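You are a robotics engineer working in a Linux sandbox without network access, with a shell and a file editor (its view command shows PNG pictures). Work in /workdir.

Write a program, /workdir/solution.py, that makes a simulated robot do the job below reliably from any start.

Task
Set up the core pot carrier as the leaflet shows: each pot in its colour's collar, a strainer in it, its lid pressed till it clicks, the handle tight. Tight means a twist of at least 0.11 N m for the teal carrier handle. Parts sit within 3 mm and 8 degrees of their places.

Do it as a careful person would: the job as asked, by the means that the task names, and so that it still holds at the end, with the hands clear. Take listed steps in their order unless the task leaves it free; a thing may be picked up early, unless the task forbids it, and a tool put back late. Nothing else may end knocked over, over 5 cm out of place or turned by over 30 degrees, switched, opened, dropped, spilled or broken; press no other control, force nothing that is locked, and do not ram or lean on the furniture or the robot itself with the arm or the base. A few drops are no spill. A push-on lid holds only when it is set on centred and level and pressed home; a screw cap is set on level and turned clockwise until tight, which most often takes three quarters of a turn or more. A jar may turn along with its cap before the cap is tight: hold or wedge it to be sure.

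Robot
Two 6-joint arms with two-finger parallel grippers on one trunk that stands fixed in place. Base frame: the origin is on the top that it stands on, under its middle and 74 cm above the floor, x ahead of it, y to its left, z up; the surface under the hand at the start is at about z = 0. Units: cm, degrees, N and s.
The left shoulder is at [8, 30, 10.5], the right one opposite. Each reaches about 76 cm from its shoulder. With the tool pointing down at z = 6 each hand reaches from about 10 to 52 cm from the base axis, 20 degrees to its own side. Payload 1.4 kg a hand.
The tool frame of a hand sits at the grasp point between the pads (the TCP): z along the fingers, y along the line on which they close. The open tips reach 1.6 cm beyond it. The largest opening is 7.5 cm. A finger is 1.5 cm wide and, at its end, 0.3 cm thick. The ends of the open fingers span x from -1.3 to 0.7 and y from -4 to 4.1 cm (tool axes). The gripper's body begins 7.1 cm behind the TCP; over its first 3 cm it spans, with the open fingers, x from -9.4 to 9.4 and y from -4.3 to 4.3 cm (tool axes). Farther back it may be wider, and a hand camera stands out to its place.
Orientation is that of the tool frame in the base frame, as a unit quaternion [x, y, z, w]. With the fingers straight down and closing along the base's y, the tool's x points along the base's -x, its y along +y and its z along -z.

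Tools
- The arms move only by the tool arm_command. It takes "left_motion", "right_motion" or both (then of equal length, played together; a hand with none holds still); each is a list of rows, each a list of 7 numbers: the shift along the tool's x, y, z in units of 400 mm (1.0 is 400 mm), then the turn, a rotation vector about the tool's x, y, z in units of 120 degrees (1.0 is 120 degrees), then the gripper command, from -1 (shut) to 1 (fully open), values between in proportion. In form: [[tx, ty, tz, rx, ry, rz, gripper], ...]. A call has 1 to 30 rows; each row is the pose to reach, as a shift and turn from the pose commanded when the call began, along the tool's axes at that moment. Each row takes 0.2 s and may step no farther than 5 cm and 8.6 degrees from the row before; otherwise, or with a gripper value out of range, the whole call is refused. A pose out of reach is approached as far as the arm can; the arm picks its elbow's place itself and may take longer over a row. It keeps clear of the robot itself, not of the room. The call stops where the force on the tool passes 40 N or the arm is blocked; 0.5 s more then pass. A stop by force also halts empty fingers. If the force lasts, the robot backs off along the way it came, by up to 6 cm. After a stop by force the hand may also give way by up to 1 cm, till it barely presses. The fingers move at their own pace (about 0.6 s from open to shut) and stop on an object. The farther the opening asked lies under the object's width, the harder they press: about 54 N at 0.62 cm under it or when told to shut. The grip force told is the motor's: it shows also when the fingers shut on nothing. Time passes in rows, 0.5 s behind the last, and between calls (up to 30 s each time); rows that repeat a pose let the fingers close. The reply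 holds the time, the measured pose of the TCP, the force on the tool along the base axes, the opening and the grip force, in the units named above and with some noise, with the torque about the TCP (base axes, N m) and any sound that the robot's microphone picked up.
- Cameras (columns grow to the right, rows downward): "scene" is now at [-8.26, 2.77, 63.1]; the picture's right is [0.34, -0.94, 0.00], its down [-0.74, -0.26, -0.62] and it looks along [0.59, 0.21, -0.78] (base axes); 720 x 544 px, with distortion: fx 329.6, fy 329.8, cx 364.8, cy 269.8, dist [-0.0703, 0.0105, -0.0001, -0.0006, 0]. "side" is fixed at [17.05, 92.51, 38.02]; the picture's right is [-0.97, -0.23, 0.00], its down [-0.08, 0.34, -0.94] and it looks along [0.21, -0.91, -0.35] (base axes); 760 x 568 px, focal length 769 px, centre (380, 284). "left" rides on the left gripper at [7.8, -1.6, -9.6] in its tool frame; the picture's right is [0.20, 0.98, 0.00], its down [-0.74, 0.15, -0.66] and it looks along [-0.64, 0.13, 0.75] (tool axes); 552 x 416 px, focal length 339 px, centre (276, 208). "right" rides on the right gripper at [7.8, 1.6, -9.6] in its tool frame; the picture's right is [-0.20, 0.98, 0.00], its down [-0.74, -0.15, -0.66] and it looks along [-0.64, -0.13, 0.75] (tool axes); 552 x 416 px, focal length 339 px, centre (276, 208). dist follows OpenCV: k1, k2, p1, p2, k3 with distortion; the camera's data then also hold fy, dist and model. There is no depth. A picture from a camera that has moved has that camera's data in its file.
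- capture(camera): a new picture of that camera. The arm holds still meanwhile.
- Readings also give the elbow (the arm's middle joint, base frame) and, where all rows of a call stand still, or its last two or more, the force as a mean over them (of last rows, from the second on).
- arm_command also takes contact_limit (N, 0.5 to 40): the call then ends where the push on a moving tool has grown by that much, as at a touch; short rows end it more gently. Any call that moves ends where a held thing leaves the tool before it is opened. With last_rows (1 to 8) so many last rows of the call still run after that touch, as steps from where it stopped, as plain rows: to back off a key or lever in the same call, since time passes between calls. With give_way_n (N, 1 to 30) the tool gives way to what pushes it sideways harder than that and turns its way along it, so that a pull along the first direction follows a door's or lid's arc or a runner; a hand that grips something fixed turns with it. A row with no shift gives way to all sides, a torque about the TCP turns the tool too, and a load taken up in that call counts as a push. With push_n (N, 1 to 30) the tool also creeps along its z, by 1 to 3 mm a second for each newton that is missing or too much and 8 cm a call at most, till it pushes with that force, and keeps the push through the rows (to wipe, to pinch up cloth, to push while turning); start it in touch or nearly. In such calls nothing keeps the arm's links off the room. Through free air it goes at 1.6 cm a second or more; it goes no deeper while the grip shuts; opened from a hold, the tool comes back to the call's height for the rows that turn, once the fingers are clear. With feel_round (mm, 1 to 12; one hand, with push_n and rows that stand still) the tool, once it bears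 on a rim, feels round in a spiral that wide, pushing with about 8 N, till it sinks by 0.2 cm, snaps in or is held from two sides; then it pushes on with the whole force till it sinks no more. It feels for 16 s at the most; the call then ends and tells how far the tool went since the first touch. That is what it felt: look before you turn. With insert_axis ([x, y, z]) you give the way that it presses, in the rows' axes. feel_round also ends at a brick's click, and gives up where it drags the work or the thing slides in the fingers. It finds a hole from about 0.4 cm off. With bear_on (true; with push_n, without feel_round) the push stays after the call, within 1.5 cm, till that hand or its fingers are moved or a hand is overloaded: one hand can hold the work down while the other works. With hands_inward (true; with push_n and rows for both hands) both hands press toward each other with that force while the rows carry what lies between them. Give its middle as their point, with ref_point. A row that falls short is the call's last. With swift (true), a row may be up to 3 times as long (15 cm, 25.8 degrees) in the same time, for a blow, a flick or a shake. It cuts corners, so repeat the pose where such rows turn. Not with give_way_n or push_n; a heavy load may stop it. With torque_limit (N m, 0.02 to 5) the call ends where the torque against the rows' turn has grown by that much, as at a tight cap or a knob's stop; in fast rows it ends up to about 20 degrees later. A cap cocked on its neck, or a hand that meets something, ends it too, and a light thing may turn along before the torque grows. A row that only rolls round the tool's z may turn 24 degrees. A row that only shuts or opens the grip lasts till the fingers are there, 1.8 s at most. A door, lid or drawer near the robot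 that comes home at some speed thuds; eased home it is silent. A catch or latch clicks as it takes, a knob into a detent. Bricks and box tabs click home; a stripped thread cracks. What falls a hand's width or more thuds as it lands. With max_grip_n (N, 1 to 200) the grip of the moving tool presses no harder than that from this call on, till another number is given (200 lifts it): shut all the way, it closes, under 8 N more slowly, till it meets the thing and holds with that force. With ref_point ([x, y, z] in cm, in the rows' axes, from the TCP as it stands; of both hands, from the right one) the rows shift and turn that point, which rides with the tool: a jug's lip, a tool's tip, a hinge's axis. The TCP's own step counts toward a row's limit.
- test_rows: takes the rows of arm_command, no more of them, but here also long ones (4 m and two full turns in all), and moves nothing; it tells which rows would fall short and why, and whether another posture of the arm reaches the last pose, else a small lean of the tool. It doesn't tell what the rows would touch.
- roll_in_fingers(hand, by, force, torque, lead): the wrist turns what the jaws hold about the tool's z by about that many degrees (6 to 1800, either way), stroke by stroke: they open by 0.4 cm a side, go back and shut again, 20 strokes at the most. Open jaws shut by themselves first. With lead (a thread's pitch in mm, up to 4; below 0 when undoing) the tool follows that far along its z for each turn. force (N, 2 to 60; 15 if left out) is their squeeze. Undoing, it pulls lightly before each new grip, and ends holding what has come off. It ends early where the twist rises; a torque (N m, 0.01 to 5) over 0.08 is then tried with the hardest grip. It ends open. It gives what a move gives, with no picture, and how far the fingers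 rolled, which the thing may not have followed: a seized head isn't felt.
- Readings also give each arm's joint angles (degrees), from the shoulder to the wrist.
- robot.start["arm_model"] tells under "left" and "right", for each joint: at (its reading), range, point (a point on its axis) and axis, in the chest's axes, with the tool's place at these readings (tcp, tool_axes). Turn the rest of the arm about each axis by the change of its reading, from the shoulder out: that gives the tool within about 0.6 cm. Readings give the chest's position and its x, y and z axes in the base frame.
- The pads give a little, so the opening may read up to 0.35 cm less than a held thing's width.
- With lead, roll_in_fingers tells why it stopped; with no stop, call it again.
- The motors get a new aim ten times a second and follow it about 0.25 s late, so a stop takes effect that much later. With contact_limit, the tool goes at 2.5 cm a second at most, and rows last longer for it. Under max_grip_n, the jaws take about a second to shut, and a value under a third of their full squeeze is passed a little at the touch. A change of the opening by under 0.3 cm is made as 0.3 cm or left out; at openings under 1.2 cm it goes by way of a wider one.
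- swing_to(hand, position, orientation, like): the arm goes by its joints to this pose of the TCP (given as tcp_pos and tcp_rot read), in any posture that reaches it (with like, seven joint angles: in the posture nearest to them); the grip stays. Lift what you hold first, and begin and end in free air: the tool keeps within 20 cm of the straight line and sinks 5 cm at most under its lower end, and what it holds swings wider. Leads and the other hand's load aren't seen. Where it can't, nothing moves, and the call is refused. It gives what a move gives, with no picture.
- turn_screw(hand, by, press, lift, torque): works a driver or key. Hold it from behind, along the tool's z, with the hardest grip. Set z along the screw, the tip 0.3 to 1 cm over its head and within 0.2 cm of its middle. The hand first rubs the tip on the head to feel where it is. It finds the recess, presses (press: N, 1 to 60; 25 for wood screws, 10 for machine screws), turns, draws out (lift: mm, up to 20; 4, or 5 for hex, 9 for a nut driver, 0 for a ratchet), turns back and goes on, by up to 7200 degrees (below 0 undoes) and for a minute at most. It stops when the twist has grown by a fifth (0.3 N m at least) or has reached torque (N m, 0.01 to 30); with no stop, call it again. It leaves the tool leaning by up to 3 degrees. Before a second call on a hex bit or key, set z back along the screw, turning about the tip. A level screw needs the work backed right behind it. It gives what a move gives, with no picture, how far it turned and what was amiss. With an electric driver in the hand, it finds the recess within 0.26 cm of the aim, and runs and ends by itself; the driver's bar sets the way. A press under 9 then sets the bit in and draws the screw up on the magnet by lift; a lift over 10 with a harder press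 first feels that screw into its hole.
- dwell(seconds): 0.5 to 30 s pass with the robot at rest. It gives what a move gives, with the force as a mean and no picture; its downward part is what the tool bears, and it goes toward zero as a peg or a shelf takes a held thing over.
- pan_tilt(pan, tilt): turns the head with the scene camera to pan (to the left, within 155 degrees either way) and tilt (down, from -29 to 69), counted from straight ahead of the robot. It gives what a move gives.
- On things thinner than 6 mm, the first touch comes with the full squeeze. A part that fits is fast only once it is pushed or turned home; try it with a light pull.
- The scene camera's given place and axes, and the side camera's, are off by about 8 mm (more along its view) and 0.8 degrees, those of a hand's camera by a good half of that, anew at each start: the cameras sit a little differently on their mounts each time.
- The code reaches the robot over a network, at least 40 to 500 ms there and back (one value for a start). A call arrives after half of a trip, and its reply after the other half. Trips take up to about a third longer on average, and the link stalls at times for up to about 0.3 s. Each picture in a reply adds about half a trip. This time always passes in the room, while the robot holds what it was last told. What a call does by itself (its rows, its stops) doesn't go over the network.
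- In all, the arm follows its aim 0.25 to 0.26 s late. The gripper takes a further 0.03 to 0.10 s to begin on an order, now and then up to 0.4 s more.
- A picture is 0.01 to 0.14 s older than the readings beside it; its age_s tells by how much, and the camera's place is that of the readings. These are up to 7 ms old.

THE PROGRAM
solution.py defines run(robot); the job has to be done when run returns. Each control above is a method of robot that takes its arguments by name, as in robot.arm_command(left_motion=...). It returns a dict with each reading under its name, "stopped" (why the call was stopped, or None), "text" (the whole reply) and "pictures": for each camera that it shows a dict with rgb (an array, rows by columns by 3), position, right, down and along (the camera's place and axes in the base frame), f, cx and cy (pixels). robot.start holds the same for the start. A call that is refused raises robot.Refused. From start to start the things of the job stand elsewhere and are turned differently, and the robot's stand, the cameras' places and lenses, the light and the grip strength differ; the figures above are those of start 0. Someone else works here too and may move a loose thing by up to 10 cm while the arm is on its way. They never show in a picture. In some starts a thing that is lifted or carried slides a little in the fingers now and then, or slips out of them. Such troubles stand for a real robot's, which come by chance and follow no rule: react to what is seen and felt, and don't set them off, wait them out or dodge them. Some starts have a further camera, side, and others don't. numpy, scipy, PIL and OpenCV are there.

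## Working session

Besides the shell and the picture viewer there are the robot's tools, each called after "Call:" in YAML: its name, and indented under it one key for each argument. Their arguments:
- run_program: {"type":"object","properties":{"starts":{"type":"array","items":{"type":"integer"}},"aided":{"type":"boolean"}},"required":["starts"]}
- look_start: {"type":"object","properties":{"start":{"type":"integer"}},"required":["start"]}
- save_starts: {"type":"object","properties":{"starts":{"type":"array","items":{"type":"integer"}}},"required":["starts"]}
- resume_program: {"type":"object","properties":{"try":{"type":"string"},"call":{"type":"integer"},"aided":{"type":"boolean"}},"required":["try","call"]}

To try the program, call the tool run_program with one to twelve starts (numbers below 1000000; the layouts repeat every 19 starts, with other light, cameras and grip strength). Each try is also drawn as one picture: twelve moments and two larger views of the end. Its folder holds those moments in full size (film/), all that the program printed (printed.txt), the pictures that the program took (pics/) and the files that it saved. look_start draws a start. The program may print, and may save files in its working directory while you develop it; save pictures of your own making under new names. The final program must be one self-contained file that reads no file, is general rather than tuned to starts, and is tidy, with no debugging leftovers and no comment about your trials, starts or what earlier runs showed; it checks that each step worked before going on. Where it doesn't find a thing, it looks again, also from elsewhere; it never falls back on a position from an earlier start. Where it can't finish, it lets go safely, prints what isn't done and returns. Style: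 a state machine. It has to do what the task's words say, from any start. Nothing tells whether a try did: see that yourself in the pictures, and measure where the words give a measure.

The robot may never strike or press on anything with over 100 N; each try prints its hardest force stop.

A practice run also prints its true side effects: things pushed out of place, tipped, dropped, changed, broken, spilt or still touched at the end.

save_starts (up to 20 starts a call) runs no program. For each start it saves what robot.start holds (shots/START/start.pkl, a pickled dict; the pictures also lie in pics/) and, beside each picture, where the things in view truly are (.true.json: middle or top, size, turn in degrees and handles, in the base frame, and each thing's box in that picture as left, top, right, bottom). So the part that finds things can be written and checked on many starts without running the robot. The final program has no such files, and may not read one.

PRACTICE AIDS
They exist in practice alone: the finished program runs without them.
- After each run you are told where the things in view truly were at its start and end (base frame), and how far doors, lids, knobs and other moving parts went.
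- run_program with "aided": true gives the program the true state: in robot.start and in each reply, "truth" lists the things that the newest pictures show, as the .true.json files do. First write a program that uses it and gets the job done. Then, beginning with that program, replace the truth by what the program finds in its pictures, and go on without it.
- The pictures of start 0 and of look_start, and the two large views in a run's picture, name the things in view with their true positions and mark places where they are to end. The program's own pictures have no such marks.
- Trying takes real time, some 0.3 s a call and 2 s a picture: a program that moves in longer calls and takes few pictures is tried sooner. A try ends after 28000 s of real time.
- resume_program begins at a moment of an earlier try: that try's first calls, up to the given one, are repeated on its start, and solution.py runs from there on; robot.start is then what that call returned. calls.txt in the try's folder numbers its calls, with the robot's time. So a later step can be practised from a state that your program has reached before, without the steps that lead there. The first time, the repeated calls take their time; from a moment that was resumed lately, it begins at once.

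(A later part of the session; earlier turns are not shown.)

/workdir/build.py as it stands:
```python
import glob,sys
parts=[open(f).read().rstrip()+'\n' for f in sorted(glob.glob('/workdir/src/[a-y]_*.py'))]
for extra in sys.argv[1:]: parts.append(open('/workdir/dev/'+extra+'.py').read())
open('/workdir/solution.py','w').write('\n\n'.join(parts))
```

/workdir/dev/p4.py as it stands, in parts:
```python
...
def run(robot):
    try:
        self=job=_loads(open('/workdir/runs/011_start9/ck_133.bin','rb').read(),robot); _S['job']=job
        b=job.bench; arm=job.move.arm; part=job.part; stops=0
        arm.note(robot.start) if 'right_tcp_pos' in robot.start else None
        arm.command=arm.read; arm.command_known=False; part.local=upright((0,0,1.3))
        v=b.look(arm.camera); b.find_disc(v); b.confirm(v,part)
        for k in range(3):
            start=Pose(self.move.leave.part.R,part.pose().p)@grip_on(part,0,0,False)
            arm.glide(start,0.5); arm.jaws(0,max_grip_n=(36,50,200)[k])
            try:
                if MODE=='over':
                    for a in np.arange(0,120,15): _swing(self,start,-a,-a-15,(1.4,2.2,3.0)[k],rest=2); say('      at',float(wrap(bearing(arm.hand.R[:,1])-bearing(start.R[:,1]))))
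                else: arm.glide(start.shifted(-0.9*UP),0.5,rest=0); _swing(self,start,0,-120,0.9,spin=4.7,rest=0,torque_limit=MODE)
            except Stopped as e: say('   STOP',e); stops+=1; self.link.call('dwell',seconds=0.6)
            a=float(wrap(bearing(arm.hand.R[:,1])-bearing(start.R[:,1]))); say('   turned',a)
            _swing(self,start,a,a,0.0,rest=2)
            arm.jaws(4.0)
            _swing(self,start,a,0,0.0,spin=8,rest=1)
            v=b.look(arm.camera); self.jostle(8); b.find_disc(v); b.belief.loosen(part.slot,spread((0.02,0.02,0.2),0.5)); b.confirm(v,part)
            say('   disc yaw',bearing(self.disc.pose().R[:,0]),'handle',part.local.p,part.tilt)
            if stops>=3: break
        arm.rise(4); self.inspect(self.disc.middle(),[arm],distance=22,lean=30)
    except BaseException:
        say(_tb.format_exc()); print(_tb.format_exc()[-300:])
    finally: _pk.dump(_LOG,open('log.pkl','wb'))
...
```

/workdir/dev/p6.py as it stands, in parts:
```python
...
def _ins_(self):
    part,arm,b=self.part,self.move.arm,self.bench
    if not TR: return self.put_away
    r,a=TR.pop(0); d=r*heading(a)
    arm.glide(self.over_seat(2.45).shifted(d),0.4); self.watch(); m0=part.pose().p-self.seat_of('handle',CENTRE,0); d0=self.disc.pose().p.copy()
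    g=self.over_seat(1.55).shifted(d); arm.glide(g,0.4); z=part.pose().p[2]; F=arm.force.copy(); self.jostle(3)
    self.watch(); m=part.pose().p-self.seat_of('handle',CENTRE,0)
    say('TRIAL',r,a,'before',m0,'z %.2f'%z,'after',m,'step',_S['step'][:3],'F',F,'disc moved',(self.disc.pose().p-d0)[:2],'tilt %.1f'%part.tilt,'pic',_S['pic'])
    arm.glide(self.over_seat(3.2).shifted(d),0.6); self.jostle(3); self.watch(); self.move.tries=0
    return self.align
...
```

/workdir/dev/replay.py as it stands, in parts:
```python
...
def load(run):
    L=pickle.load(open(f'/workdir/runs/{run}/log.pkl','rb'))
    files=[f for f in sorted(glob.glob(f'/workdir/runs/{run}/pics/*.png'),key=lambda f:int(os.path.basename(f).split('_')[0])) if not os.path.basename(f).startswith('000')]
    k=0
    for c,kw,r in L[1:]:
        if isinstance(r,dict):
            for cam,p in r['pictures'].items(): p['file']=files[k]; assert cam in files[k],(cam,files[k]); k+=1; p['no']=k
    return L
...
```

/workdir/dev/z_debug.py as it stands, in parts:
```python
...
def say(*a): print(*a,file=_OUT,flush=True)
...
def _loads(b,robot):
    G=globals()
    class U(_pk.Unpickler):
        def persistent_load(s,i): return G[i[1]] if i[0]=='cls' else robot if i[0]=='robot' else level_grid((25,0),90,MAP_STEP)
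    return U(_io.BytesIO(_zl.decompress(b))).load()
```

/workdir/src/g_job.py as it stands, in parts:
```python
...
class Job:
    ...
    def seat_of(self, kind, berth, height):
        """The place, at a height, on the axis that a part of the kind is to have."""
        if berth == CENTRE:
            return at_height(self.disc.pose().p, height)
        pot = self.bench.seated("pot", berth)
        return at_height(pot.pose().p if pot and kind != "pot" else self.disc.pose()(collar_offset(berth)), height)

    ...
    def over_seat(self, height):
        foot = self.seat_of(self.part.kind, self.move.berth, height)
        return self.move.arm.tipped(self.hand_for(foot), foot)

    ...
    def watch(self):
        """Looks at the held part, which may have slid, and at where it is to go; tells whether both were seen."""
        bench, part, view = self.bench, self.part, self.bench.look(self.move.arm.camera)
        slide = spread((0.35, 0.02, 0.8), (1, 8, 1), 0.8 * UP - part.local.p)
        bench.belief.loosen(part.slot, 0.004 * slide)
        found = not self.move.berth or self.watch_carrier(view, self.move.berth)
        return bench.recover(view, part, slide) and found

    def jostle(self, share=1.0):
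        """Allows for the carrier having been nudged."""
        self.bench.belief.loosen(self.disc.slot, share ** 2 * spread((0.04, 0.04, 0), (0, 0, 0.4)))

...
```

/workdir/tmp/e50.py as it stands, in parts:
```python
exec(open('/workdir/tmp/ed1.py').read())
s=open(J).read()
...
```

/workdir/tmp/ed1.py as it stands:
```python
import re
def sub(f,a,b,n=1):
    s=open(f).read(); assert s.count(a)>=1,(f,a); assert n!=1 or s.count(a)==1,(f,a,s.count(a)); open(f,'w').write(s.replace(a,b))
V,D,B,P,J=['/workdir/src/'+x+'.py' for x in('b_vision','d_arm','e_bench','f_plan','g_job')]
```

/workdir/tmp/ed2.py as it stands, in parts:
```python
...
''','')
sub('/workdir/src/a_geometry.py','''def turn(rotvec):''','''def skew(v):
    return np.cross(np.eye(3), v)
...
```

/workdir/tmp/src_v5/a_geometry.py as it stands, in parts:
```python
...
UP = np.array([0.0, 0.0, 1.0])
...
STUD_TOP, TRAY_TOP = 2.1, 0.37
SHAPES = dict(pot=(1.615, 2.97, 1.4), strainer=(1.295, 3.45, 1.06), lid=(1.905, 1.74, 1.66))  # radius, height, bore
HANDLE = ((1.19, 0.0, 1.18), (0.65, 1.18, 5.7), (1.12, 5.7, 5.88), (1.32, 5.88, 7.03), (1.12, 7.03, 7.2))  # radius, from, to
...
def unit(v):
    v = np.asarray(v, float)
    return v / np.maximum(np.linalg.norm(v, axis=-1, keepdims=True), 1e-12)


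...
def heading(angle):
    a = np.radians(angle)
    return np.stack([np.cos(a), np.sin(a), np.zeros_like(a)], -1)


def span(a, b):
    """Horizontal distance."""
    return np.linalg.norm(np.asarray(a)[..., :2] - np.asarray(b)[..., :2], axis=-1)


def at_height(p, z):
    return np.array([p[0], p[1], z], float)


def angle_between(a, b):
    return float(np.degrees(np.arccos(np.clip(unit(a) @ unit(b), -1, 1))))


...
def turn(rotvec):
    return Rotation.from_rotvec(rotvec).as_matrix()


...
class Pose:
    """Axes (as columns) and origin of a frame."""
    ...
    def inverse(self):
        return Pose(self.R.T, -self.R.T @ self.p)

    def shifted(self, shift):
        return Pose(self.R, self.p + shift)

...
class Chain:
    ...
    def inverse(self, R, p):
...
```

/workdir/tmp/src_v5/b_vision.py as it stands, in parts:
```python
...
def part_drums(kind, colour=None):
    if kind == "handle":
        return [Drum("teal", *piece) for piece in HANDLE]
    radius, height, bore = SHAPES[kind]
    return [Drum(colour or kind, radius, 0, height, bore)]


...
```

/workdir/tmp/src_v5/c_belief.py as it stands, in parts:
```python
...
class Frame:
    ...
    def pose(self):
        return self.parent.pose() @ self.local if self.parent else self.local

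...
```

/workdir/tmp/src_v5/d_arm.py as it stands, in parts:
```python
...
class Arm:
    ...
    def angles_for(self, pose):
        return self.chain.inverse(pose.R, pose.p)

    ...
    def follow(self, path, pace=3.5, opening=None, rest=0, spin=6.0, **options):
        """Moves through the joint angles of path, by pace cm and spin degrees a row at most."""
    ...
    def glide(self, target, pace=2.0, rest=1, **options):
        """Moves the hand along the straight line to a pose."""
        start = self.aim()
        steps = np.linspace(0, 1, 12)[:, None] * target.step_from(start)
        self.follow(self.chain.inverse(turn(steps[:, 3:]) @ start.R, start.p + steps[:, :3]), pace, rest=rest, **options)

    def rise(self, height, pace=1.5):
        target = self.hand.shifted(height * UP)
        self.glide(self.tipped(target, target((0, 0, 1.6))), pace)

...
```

```bash
cd /workdir && python dev/mkstate.py 020_start1 309 | tail -3 | cut -c1-200 && cat > dev/p7.py <<'E'
CK='/workdir/runs/020_start1/ck_309.bin'
def _path(job,goal,offs,pace,rest=1):
    arm=job.move.arm
    arm.follow(arm.chain.inverse(np.tile(goal.R,(len(offs),1,1)),goal.p+offs),pace,rest=rest)
def run(robot):
    try:
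        self=job=_loads(open(CK,'rb').read(),robot); _S['job']=job; _LOG.append(0)
        b=job.bench; arm=job.move.arm; part=job.part; rng=np.random.default_rng(1); local=part.local; entered=False
        for k in range(48):
            mode='ABCD'[k%4]
            if entered:
                d=0.3*heading(rng.uniform(0,360))
                arm.glide(self.over_seat(4.85).shifted(d),0.4); arm.glide(self.over_seat(4.2).shifted(d),0.4); arm.glide(self.over_seat(4.2).shifted(2*d),0.2)
                arm.glide(self.over_seat(4.9).shifted(2*d),0.4)
            arm.glide(self.over_seat(4.85),0.4); self.jostle(); self.watch()
            m0=(part.pose().p-self.seat_of('lid','red',0)).round(2)
            goal=self.over_seat(dict(A=4.1,B=4.1,C=4.3,D=3.9)[mode]); arm.glide(goal,0.4); z1=part.pose().p[2]
            if z1>4.37 and mode!='A':
                turns=np.linspace(0,2,25)
                _path(job,goal,np.vstack([heading(360*turns+rng.uniform(0,360))*0.3*np.sin(np.pi*turns/2)[:,None]**0.7,0*UP]),0.2)
            z2=part.pose().p[2]; F=arm.force.copy()
            self.jostle(2); self.watch(); m=part.pose().p-self.seat_of('lid','red',0); entered=m[2]<4.37
            say('TRIAL',mode,'before',m0,'z1 %.2f z2 %.2f'%(z1,z2),'after',m,'tilt %.1f'%part.tilt,'F',F,'IN' if entered else '--','loc',part.local.p,'disc',self.disc.pose().p[:2],'pic',_S['pic'])
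            arm.glide(self.over_seat(4.9).shifted(m*(1,1,0)),0.4)
            if k%4==3: part.local=local if span(part.local.p,local.p)<0.1 and k<0 else part.local
        arm.rise(3)
    except BaseException:
        say(_tb.format_exc()); print(_tb.format_exc()[-300:])
E
python - <<'E'
exec(open('/workdir/tmp/ed1.py').read())
sub('/workdir/src/a_geometry.py','lid=(1.905, 1.74, 1.66)','lid=(1.89, 1.74, 1.66)')
sub('/workdir/dev/p7.py',"        b=job.bench;","        job.part.drums=part_drums('lid')\n        b=job.bench;")
E
python build.py z_debug p7
```

```text
END t406
```

Call:
resume_program:
  try: "020_start1"
  call: 309
  aided: true

```text
start 1: the program ran to its end; ended at 767 s after 305 calls; force stops 0; side effects: cc lid is still touched; picture: runs/021_start1/film.png
truly, at the start (base frame, cm): carrier disc middle [30.6, -17.3, 1.1], turned -90.0 degrees; red core pot middle [37.8, -41.0, 1.9], turned -90.0 degrees; white core strainer middle [44.5, -41.0, 2.2], turned -90.0 degrees; orange core pot middle [37.7, 16.4, 1.9], turned -84.0 degrees; white core strainer middle [44.4, 17.2, 2.2], turned -84.0 degrees; yellow core pot middle [39.2, 2.9, 1.9], turned -84.0 degrees; white core strainer middle [45.9, 3.6, 2.2], turned -84.0 degrees; green core pot middle [37.8, -47.8, 1.9], turned -90.0 degrees; white core strainer middle [44.5, -47.8, 2.2], turned -90.0 degrees; blue core pot middle [37.8, -34.2, 1.9], turned -90.0 degrees; white core strainer middle [44.5, -34.2, 2.2], turned -90.0 degrees; purple core pot middle [38.5, 9.7, 1.9], turned -84.0 degrees; white core strainer middle [45.1, 10.4, 2.2], turned -84.0 degrees; pale blue pot lid middle [31.1, -41.0, 1.3], turned -90.0 degrees; pale blue pot lid middle [31.1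, 15.7, 1.3], turned -84.0 degrees; pale blue pot lid middle [32.6, 2.2, 1.3], turned -84.0 degrees
truly, at the end (base frame, cm): carrier disc middle [30.6, -17.3, 1.1], turned -90.0 degrees; red core pot middle [36.2, -17.3, 2.8], turned -60.0 degrees; white core strainer middle [33.3, -12.5, 3.5], turned -44.0 degrees; orange core pot middle [33.3, -22.2, 2.8], turned 157.0 degrees; white core strainer middle [25.0, -17.3, 3.5], turned -143.0 degrees; yellow core pot middle [27.7, -22.2, 2.8], turned -77.0 degrees; white core strainer middle [27.7, -12.6, 3.5], turned -105.0 degrees; green core pot middle [24.9, -17.3, 2.8], turned -49.0 degrees; white core strainer middle [33.4, -22.2, 3.5], turned -24.0 degrees; blue core pot middle [27.7, -12.5, 2.8], turned -40.0 degrees; white core strainer middle [36.1, -17.3, 3.5], turned -61.0 degrees; purple core pot middle [33.3, -12.5, 2.8], turned -104.0 degrees; white core strainer middle [27.7, -22.2, 3.5], turned -155.0 degrees; pale blue pot lid middle [31.1, -41.0, 1.3], turned -90.0 degrees; pale blue pot lid middle [31.1, 15.7, 1.3], turned -84.0 degrees; pale blue pot lid middle [32.6, 2.2, 1.3], turned -84.0 degrees
```

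```bash
cd /workdir && d=$(ls -d runs/* | tail -1); echo $d; grep -E "^TRIAL|Error|Stopped" $d/notes.txt | cut -c1-200; grep "ok  lid" $d/notes.txt | sed -n '1p;2p;40p;80p' | cut -c1-200
```

```text
runs/021_start1
TRIAL A before [0.01 0.06 4.81] z1 4.53 z2 4.53 after [0.32 0.21 4.52] tilt 1.0 F [0.4 0.4 3.3] -- loc [-0.2   0.    2.14] disc [ 30.49 -17.43] pic 2
TRIAL B before [ 0.   -0.03  4.8 ] z1 4.54 z2 4.56 after [ 0.18 -0.03  4.53] tilt 0.9 F [0.9 0.2 2.8] -- loc [-0.22 -0.    2.14] disc [ 30.5  -17.42] pic 4
TRIAL C before [-0.   -0.08  4.7 ] z1 4.53 z2 4.55 after [0.02 0.13 4.54] tilt 0.5 F [2.5 3.4 2. ] -- loc [-0.23 -0.    2.15] disc [ 30.45 -17.37] pic 6
TRIAL D before [-0.2   0.01  4.71] z1 4.51 z2 4.51 after [0.09 0.07 4.53] tilt 0.7 F [2.3 0.7 3.1] -- loc [-0.24 -0.    2.16] disc [ 30.46 -17.35] pic 8
TRIAL A before [0.05 0.17 5.03] z1 4.48 z2 4.48 after [0.04 0.1  4.49] tilt 0.7 F [1.4 0.5 4.6] -- loc [-0.25 -0.    2.16] disc [ 30.5  -17.46] pic 10
TRIAL B before [-0.07 -0.1   4.8 ] z1 4.51 z2 4.52 after [0.2  0.05 4.5 ] tilt 0.7 F [-1.8 -1.1  2.2] -- loc [-0.25 -0.    2.16] disc [ 30.47 -17.42] pic 12
TRIAL C before [-0.07 -0.08  4.66] z1 4.55 z2 4.49 after [ 0.04 -0.04  4.52] tilt 0.5 F [ 0.1 -0.7  2.2] -- loc [-0.26 -0.    2.16] disc [ 30.45 -17.37] pic 14
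TRIAL D before [-0.08 -0.06  4.67] z1 4.48 z2 4.52 after [0.06 0.01 4.51] tilt 0.5 F [1.2 0.3 3.3] -- loc [-0.27 -0.    2.16] disc [ 30.48 -17.42] pic 16
TRIAL A before [-0.03 -0.03  4.77] z1 4.53 z2 4.53 after [-0.03 -0.09  4.53] tilt 0.4 F [ 0.9 -0.4  5.1] -- loc [-0.28 -0.    2.17] disc [ 30.48 -17.41] pic 18
TRIAL B before [-0.04 -0.08  4.86] z1 4.48 z2 4.50 after [0.11 0.03 4.51] tilt 0.7 F [-1.5 -1.3  1.7] -- loc [-0.28 -0.01  2.17] disc [ 30.48 -17.4 ] pic 20
TRIAL C before [-0.03  0.01  4.63] z1 4.53 z2 4.54 after [ 0.04 -0.01  4.51] tilt 0.3 F [0.2 1.1 0.4] -- loc [-0.29 -0.01  2.18] disc [ 30.49 -17.45] pic 22
TRIAL D before [-0.11 -0.07  4.77] z1 4.45 z2 4.49 after [0.11 0.03 4.47] tilt 1.0 F [-3.  -0.3  2.7] -- loc [-0.29 -0.01  2.19] disc [ 30.5  -17.47] pic 24
TRIAL A before [-0.05 -0.08  4.66] z1 4.48 z2 4.48 after [ 0.02 -0.03  4.47] tilt 0.2 F [0.2 0.4 2.7] -- loc [-0.3  -0.01  2.19] disc [ 30.46 -17.4 ] pic 26
TRIAL B before [-0.12 -0.1   4.66] z1 4.47 z2 4.45 after [0.26 0.13 4.45] tilt 0.9 F [-0.3 -0.1  2. ] -- loc [-0.31 -0.01  2.19] disc [ 30.44 -17.34] pic 28
TRIAL C before [-0.03  0.03  4.58] z1 4.53 z2 4.49 after [0.02 0.01 4.49] tilt 0.5 F [-3.7 -0.4  1.1] -- loc [-0.31 -0.01  2.19] disc [ 30.46 -17.41] pic 30
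TRIAL D before [-0.07 -0.04  4.76] z1 4.36 z2 4.36 after [0.2  0.05 4.37] tilt 0.9 F [ 0.2 -0.4  2. ] IN loc [-0.32 -0.01  2.2 ] disc [ 30.43 -17.37] pic 32
TRIAL A before [-0.13 -0.04  4.77] z1 4.12 z2 4.12 after [-0.07 -0.02  4.14] tilt 0.1 F [1.6 0.6 2.1] IN loc [-0.33 -0.01  2.2 ] disc [ 30.47 -17.4 ] pic 34
TRIAL B before [-0.06 -0.03  4.78] z1 4.40 z2 4.44 after [0.08 0.18 4.45] tilt 0.8 F [-0.5 -0.3  2. ] -- loc [-0.34 -0.01  2.2 ] disc [ 30.48 -17.46] pic 36
TRIAL C before [-0.08  0.04  4.72] z1 4.45 z2 4.17 after [-0.12 -0.1   4.18] tilt 0.1 F [ 1.3  0.9 -0.2] IN loc [-0.34 -0.01  2.19] disc [ 30.45 -17.39] pic 38
TRIAL D before [-0.22 -0.02  4.8 ] z1 4.13 z2 4.13 after [-0.03 -0.07  4.14] tilt 0.1 F [1.5 1.7 1.7] IN loc [-0.34 -0.01  2.19] disc [ 30.47 -17.41] pic 40
TRIAL A before [-0.1   0.02  4.74] z1 4.14 z2 4.14 after [-0.03  0.    4.15] tilt 0.2 F [-1.3 -0.2  0.4] IN loc [-0.34 -0.01  2.19] disc [ 30.48 -17.43] pic 42
TRIAL B before [-0.08  0.    4.9 ] z1 4.23 z2 4.23 after [-0.01 -0.02  4.25] tilt 0.2 F [0.3 0.  0.8] IN loc [-0.34 -0.01  2.19] disc [ 30.48 -17.47] pic 44
TRIAL C before [0.02 0.14 4.8 ] z1 4.46 z2 4.48 after [ 0.02 -0.09  4.5 ] tilt 0.4 F [1.8 0.5 1.4] -- loc [-0.34 -0.01  2.2 ] disc [ 30.43 -17.38] pic 46
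TRIAL D before [-0.11 -0.06  4.82] z1 4.46 z2 4.46 after [-0.04  0.    4.48] tilt 0.6 F [-1.1 -0.2  3.1] -- loc [-0.35 -0.01  2.2 ] disc [ 30.48 -17.44] pic 48
TRIAL A before [-0.02 -0.12  4.82] z1 4.42 z2 4.42 after [ 0.04 -0.03  4.45] tilt 0.4 F [-0.1  0.5  3.8] -- loc [-0.36 -0.01  2.2 ] disc [ 30.45 -17.38] pic 50
TRIAL B before [-0.06 -0.03  4.75] z1 4.44 z2 4.48 after [0.06 0.1  4.48] tilt 0.4 F [ 0.6 -0.3  2.1] -- loc [-0.36 -0.01  2.19] disc [ 30.41 -17.37] pic 52
TRIAL C before [-0.14  0.02  4.82] z1 4.48 z2 4.49 after [-0.03 -0.07  4.48] tilt 0.5 F [1.8 0.6 2.4] -- loc [-0.36 -0.01  2.2 ] disc [ 30.46 -17.45] pic 54
TRIAL D before [-0.02 -0.05  4.79] z1 4.47 z2 4.44 after [0.06 0.   4.43] tilt 1.7 F [-0.8 -0.8  2.4] -- loc [-0.39 -0.01  2.2 ] disc [ 30.45 -17.37] pic 56
TRIAL A before [-0.01  0.02  4.86] z1 4.45 z2 4.45 after [0.01 0.02 4.48] tilt 1.0 F [-0.6 -0.4  3.6] -- loc [-0.41 -0.01  2.2 ] disc [ 30.44 -17.38] pic 58
TRIAL B before [-0.06 -0.    4.83] z1 4.47 z2 4.44 after [0.03 0.03 4.44] tilt 1.2 F [-1.8 -1.2  1.3] -- loc [-0.43 -0.01  2.2 ] disc [ 30.43 -17.39] pic 60
TRIAL C before [ 0.01 -0.    4.79] z1 4.45 z2 4.44 after [ 0.06 -0.05  4.47] tilt 0.8 F [-0.4  0.6  1.1] -- loc [-0.45 -0.01  2.2 ] disc [ 30.45 -17.44] pic 62
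TRIAL D before [-0.03 -0.06  4.75] z1 4.36 z2 4.36 after [ 0.01 -0.03  4.4 ] tilt 0.4 F [3.7 0.7 6. ] -- loc [-0.45 -0.01  2.19] disc [ 30.43 -17.39] pic 64
TRIAL A before [-0.05 -0.04  4.83] z1 4.42 z2 4.42 after [-0.07 -0.03  4.43] tilt 0.0 F [1.7 1.1 4.2] -- loc [-0.45 -0.01  2.19] disc [ 30.44 -17.39] pic 66
TRIAL B before [0.02 0.   4.9 ] z1 4.42 z2 4.42 after [-0.03 -0.07  4.46] tilt 0.4 F [1.7 0.9 2. ] -- loc [-0.45 -0.01  2.19] disc [ 30.45 -17.45] pic 68
TRIAL C before [-0.05 -0.08  4.65] z1 4.33 z2 4.33 after [-0.   -0.03  4.36] tilt 0.1 F [ 0.6 -0.1  2.6] IN loc [-0.4  -0.01  2.27] disc [ 30.4  -17.39] pic 70
TRIAL D before [-0.19  0.17  4.72] z1 4.33 z2 4.33 after [-0.04  0.08  4.34] tilt 0.3 F [2.4 1.6 5.5] IN loc [-0.38 -0.01  2.25] disc [ 30.46 -17.46] pic 72
TRIAL A before [-0.16  0.04  4.71] z1 4.41 z2 4.41 after [-0.06  0.03  4.44] tilt 0.4 F [ 1.1 -0.1  2.7] -- loc [-0.34 -0.01  2.22] disc [ 30.48 -17.48] pic 74
TRIAL B before [ 0.07 -0.01  4.68] z1 4.40 z2 4.43 after [ 0.04 -0.07  4.42] tilt 0.5 F [3.1 1.2 2.8] -- loc [-0.32 -0.01  2.2 ] disc [ 30.42 -17.38] pic 76
TRIAL C before [ 0.01 -0.1   4.71] z1 4.43 z2 4.31 after [0.01 0.01 4.37] tilt 0.1 F [0.8 0.4 0.3] IN loc [-0.31 -0.01  2.19] disc [ 30.45 -17.46] pic 78
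TRIAL D before [-0.11 -0.04  4.63] z1 4.37 z2 4.37 after [-0.    0.02  4.38] tilt 0.2 F [-0.3 -0.7  5.4] -- loc [-0.31 -0.02  2.18] disc [ 30.43 -17.44] pic 80
TRIAL A before [-0.03 -0.05  4.83] z1 4.40 z2 4.40 after [0.08 0.02 4.41] tilt 0.5 F [-3.6 -1.5  1.1] -- loc [-0.32 -0.02  2.18] disc [ 30.41 -17.39] pic 82
TRIAL B before [-0.03  0.01  4.85] z1 4.39 z2 4.44 after [0.   0.03 4.45] tilt 0.4 F [-0.4 -0.5  1.7] -- loc [-0.32 -0.02  2.18] disc [ 30.44 -17.45] pic 84
TRIAL C before [-0.08 -0.01  4.65] z1 4.42 z2 4.46 after [-0.03 -0.04  4.45] tilt 0.3 F [-1.2 -0.5  1.1] -- loc [-0.32 -0.02  2.19] disc [ 30.42 -17.45] pic 86
TRIAL D before [-0.04 -0.    4.88] z1 4.38 z2 4.41 after [ 0.01 -0.08  4.43] tilt 0.3 F [-3.4 -0.5  1.6] -- loc [-0.32 -0.02  2.19] disc [ 30.46 -17.47] pic 88
TRIAL A before [ 0.08 -0.08  4.94] z1 4.40 z2 4.40 after [ 0.06 -0.06  4.39] tilt 0.3 F [0.8 0.4 2.9] -- loc [-0.32 -0.02  2.19] disc [ 30.43 -17.41] pic 90
TRIAL B before [-0.01 -0.06  4.66] z1 4.38 z2 4.42 after [-0.03 -0.03  4.42] tilt 0.5 F [-0.3 -1.5  2.2] -- loc [-0.32 -0.02  2.19] disc [ 30.41 -17.38] pic 92
TRIAL C before [-0.05 -0.02  4.8 ] z1 4.41 z2 4.42 after [-0.11  0.03  4.43] tilt 0.4 F [-0.9 -1.2  2.1] -- loc [-0.32 -0.02  2.19] disc [ 30.39 -17.38] pic 94
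TRIAL D before [-0.02  0.06  4.89] z1 4.34 z2 4.34 after [0.04 0.05 4.38] tilt 0.3 F [2.4 1.2 7. ] -- loc [-0.32 -0.02  2.18] disc [ 30.45 -17.47] pic 96
      ok  lid sup 1.00/47 chi 0 step [ 0.08  0.03 -0.07] [-0.  -0.2 -0. ] at [ 36.06 -17.36   4.81] tilt 0.1 loc [-0.2   0.    2.13] miss [0.01 0.06]
      ok  lid sup 1.00/47 chi 0 step [ 0.07  0.03 -0.06] [-0.  -0.2 -0. ] at [ 36.36 -17.26   4.52] tilt 1.0 loc [-0.2   0.    2.14] miss [0.32 0.21]
      ok  lid sup 1.00/45 chi 0 step [ 0.01 -0.   -0.01] [-0.  -0.1 -0. ] at [ 35.99 -17.52   4.14] tilt 0.1 loc [-0.34 -0.01  2.19] miss [-0.03 -0.07]
      ok  lid sup 1.00/45 chi 0 step [-0.01 -0.    0.02] [ 0.  -0.2 -0. ] at [ 35.99 -17.45   4.38] tilt 0.2 loc [-0.31 -0.02  2.18] miss [-0.    0.02]
```

```bash
cd /workdir && cat dev/sh.py | head -20; grep -n "TRUTH.*lid.*tilt 1[5-8][0-9]" runs/019_start*/notes.txt | head -8; python - <<'E'
import json,glob
t=json.load(open(glob.glob('/workdir/shots/0/pics/*scene*.true.json')[0]))
t=t if isinstance(t,list) else t.get('things',t)
seen=set()
for x in t:
    k=x['name'].split()[-1]
    if k not in seen: seen.add(k); print(x)
E
```

```text
# python sh.py RUN out cols scale pic pic ... (optionally crop=x0,y0,x1,y1)
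import sys,glob,cv2,numpy as np,os
run,out,cols,sc=sys.argv[1],sys.argv[2],int(sys.argv[3]),float(sys.argv[4]); crop=None; ims=[]
files=[f for f in sorted(glob.glob(f'/workdir/runs/{run}/pics/*.png'),key=lambda f:int(os.path.basename(f).split('_')[0])) if not os.path.basename(f).startswith('000')]
for a in sys.argv[5:]:
    if a.startswith('crop='): crop=list(map(int,a[5:].split(','))); continue
    im=cv2.resize(cv2.imread(files[int(a)-1]),(552,416))
    if crop: im=im[crop[1]:crop[3],crop[0]:crop[2]]
    im=cv2.resize(im,None,fx=sc,fy=sc,interpolation=cv2.INTER_CUBIC); cv2.putText(im,a,(4,16),0,0.55,(0,0,255),2); ims.append(im)
while len(ims)%cols: ims.append(ims[0]*0)
cv2.imwrite(out,np.vstack([np.hstack(ims[i:i+cols]) for i in range(0,len(ims),cols)]))
runs/019_start1/notes.txt:2275:TRUTH e blue pot lid [37.2, -6.7, 0.9] tilt 180 pic 352
runs/019_start1/notes.txt:2348:TRUTH e blue pot lid [37.1, -6.6, 0.9] tilt 180 pic 359
runs/019_start1/notes.txt:2666:TRUTH e blue pot lid [37.1, -6.6, 0.9] tilt 180 pic 403
runs/019_start1/notes.txt:3027:TRUTH e blue pot lid [31.6, -5.8, 2.7] tilt 180 pic 458
runs/019_start1/notes.txt:4845:TRUTH e blue pot lid [34.0, -3.8, 0.9] tilt 179 pic 773
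runs/019_start1/notes.txt:4853:TRUTH e blue pot lid [33.1, -12.3, 8.1] tilt 180 pic 774
runs/019_start1/notes.txt:5218:TRUTH e blue pot lid [41.8, -25.2, 4.5] tilt 180 pic 838
runs/019_start1/notes.txt:5222:TRUTH e blue pot lid [41.8, -25.0, 1.5] tilt 179 pic 839
{'name': 'carrier disc', 'centre': [36.9, 13.8, 1.1], 'size': [16.4, 16.4, 2.2], 'yaw': 153.0, 'tilt': 0, 'foot_top_z': [0.0, 2.2], 'box': [351, 251, 422, 310]}
{'name': 'red core pot', 'centre': [37.8, -11.0, 1.9], 'size': [3.2, 3.2, 3.0], 'yaw': -90.0, 'tilt': 0, 'foot_top_z': [0.4, 3.4], 'box': [488, 292, 507, 311]}
{'name': 'white core strainer', 'centre': [44.5, -11.0, 2.2], 'size': [2.6, 2.6, 3.5], 'yaw': -90.0, 'tilt': 0, 'foot_top_z': [0.4, 3.9], 'box': [492, 269, 508, 287]}
{'name': 'pale blue pot lid', 'centre': [31.1, -11.0, 1.3], 'size': [3.8, 3.8, 1.8], 'yaw': -90.0, 'tilt': 0, 'foot_top_z': [0.4, 2.2], 'box': [482, 319, 503, 339]}
```

```bash
cd /workdir && python dev/sh.py 019_start1 tmp/a.png 2 1.2 774 838 839 458 && python dev/sh.py 021_start1 tmp/b.png 3 1.6 crop=130,130,400,400 1 2 34 33 40 96; grep -n "^APPROACH t386" -A45 runs/020_start1/notes.txt | grep "pic\|^[0-9]*.[A-Z]" | cut -c1-60
```

```text
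669:APPROACH t386 lid right -> red cost 1.0 take [-10.  -1. 
672-  #299 pic 120 right
675-GRASP t394 lid
677-  #301 pic 121 right
681-CARRY t401 lid
683-  #305 pic 122 right
687-ALIGN t403 lid
689-  #307 pic 123 right
694-  #309 pic 124 right
698-INSERT t406 lid
700-  #311 pic 125 right
706-  #314 pic 126 right
712-  #317 pic 127 right
```

View /workdir/tmp/a.png

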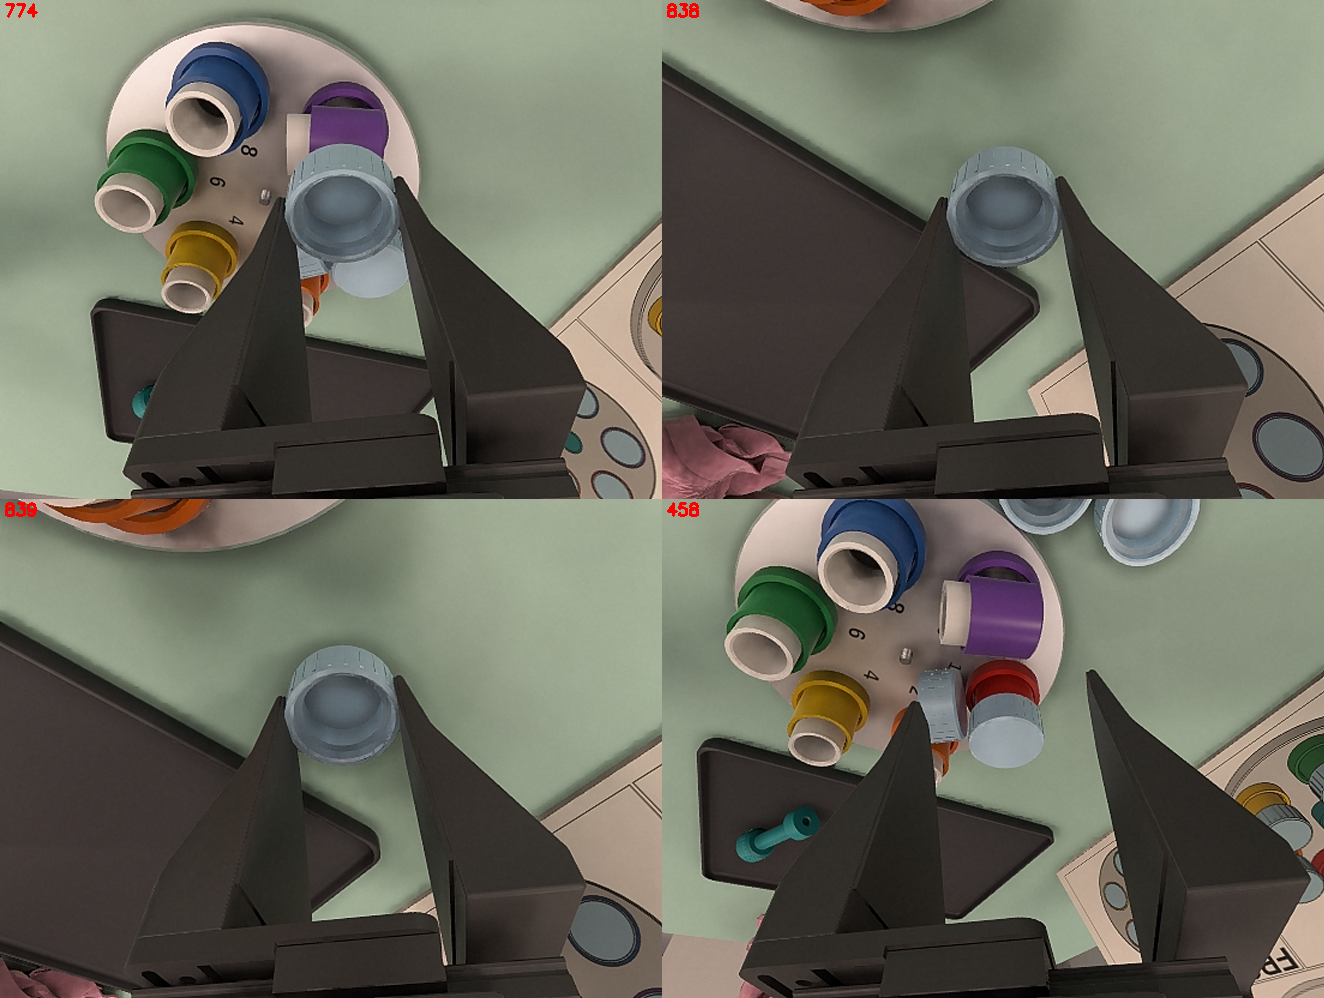

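View /workdir/tmp/b.png

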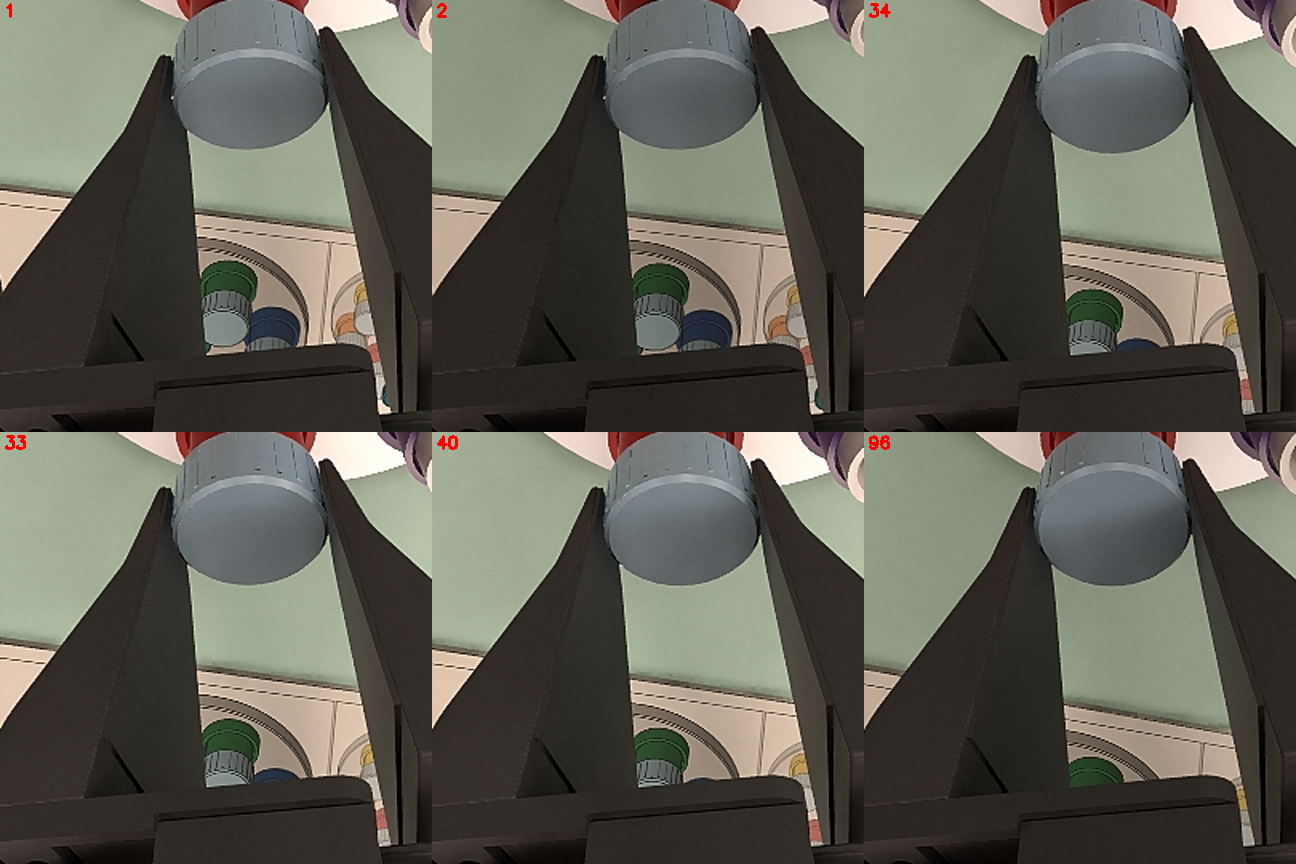

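```bash
cd /workdir && python dev/sh.py 021_start1 tmp/b.png 3 2.6 crop=200,50,370,240 1 2 10 34 40 96
```

```text
(no output)
```

View /workdir/tmp/b.png

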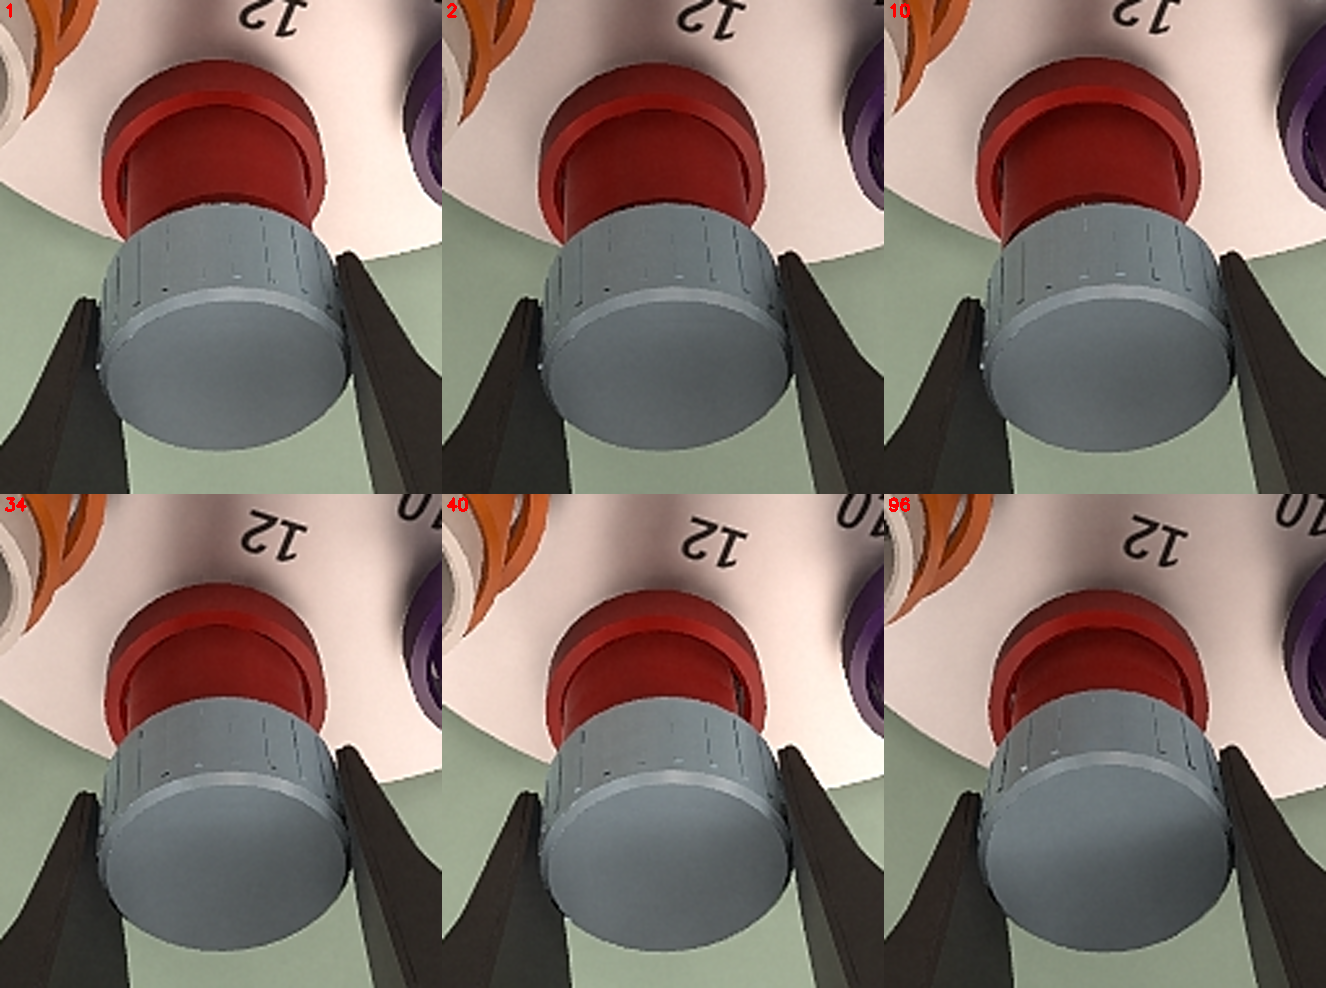

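```bash
cd /workdir && cat > dev/p7.py <<'E'
CK='/workdir/runs/020_start1/ck_309.bin'
def _keys(job,keys,pace=0.25,spin=3.0,rest=1):
    """keys: (z, offset, rotvec in degrees) of the lid's foot"""
    arm=job.move.arm; hs=[]
    for z,off,rv in keys:
        h=job.over_seat(z); foot=job.seat_of('lid','red',z); R=turn(np.radians(rv))
        hs.append(Pose(R@h.R,foot+off+R@(h.p-foot)))
    arm.follow(np.array([arm.true]+[arm.angles_for(h) for h in hs]),pace,rest=rest,spin=spin)
def run(robot):
    try:
        self=job=_loads(open(CK,'rb').read(),robot); _S['job']=job; _LOG.append(0)
        job.part.drums=part_drums('lid')
        b=job.bench; arm=job.move.arm; part=job.part; rng=np.random.default_rng(1); entered=False; O=0*UP
        for k in range(36):
            mode='HIJL'[k%4]
            if entered:
                d=0.25*heading(rng.uniform(0,360))
                _keys(job,[(4.9,d,O),(4.35,d,O),(4.35,2*d,O),(4.9,2*d,O)],0.4)
            arm.glide(self.over_seat(4.95),0.4); self.jostle(); self.watch()
            m0=(part.pose().p-self.seat_of('lid','red',0)).round(2)
            y=unit(at_height(arm.hand.R[:,1],0)); ax=dict(H=y,I=-y,J=np.cross(UP,y)*(-1)**(k//4),L=UP)[mode]; low=np.cross(ax,UP)
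            if mode=='L': _keys(job,[(4.25,O,O),(4.2,O,20*UP),(4.15,O,-20*UP),(4.0,O,O)],spin=6)
            else: _keys(job,[(5.0,0.3*low,10*ax),(4.6,0.3*low,10*ax),(4.55,-0.2*low,10*ax),(4.3,-0.2*low,O),(4.2,O,O),(4.0,O,O)])
            z2=part.pose().p[2]; F=arm.force.copy()
            self.jostle(2); self.watch(); m=part.pose().p-self.seat_of('lid','red',0); entered=m[2]<4.3
            say('TRIAL',mode,'before',m0,'z2 %.2f'%z2,'after',m,'tilt %.1f'%part.tilt,'F',F,'IN' if entered else '--','loc',part.local.p,'%.0f'%angle_between(part.local.axis,-UP),'pic',_S['pic'])
            arm.glide(self.over_seat(4.95).shifted(m*(1,1,0)),0.4)
        arm.rise(3)
    except BaseException:
        say(_tb.format_exc()); print(_tb.format_exc()[-300:])
E
python build.py z_debug p7
```

```text
(no output)
```

Call:
resume_program:
  try: "020_start1"
  call: 309
  aided: true

```text
start 1: the program ran to its end; ended at 690 s after 202 calls; force stops 0; side effects: cc lid is still touched; picture: runs/022_start1/film.png
truly, at the start (base frame, cm): carrier disc middle [30.6, -17.3, 1.1], turned -90.0 degrees; red core pot middle [37.8, -41.0, 1.9], turned -90.0 degrees; white core strainer middle [44.5, -41.0, 2.2], turned -90.0 degrees; orange core pot middle [37.7, 16.4, 1.9], turned -84.0 degrees; white core strainer middle [44.4, 17.2, 2.2], turned -84.0 degrees; yellow core pot middle [39.2, 2.9, 1.9], turned -84.0 degrees; white core strainer middle [45.9, 3.6, 2.2], turned -84.0 degrees; green core pot middle [37.8, -47.8, 1.9], turned -90.0 degrees; white core strainer middle [44.5, -47.8, 2.2], turned -90.0 degrees; blue core pot middle [37.8, -34.2, 1.9], turned -90.0 degrees; white core strainer middle [44.5, -34.2, 2.2], turned -90.0 degrees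; purple core pot middle [38.5, 9.7, 1.9], turned -84.0 degrees; white core strainer middle [45.1, 10.4, 2.2], turned -84.0 degrees; pale blue pot lid middle [31.1, -41.0, 1.3], turned -90.0 degrees; pale blue pot lid middle [31.1, 15.7, 1.3], turned -84.0 degrees; pale blue pot lid middle [32.6, 2.2, 1.3], turned -84.0 degrees
truly, at the end (base frame, cm): carrier disc middle [30.6, -17.3, 1.1], turned -90.0 degrees; red core pot middle [36.1, -17.2, 2.8], turned -60.0 degrees; white core strainer middle [33.3, -12.5, 3.5], turned -44.0 degrees; orange core pot middle [33.3, -22.2, 2.8], turned 157.0 degrees; white core strainer middle [25.0, -17.3, 3.5], turned -143.0 degrees; yellow core pot middle [27.7, -22.2, 2.8], turned -77.0 degrees; white core strainer middle [27.7, -12.6, 3.5], turned -105.0 degrees; green core pot middle [24.9, -17.3, 2.8], turned -49.0 degrees; white core strainer middle [33.4, -22.2, 3.5], turned -24.0 degrees; blue core pot middle [27.7, -12.5, 2.8], turned -40.0 degrees; white core strainer middle [36.1, -17.1, 6.6], turned -60.0 degrees; purple core pot middle [33.3, -12.5, 2.8], turned -104.0 degrees; white core strainer middle [27.7, -22.2, 3.5], turned -155.0 degrees; pale blue pot lid middle [31.1, -41.0, 1.3], turned -90.0 degrees; pale blue pot lid middle [31.1, 15.7, 1.3], turned -84.0 degrees; pale blue pot lid middle [32.6, 2.2, 1.3], turned -84.0 degrees
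```

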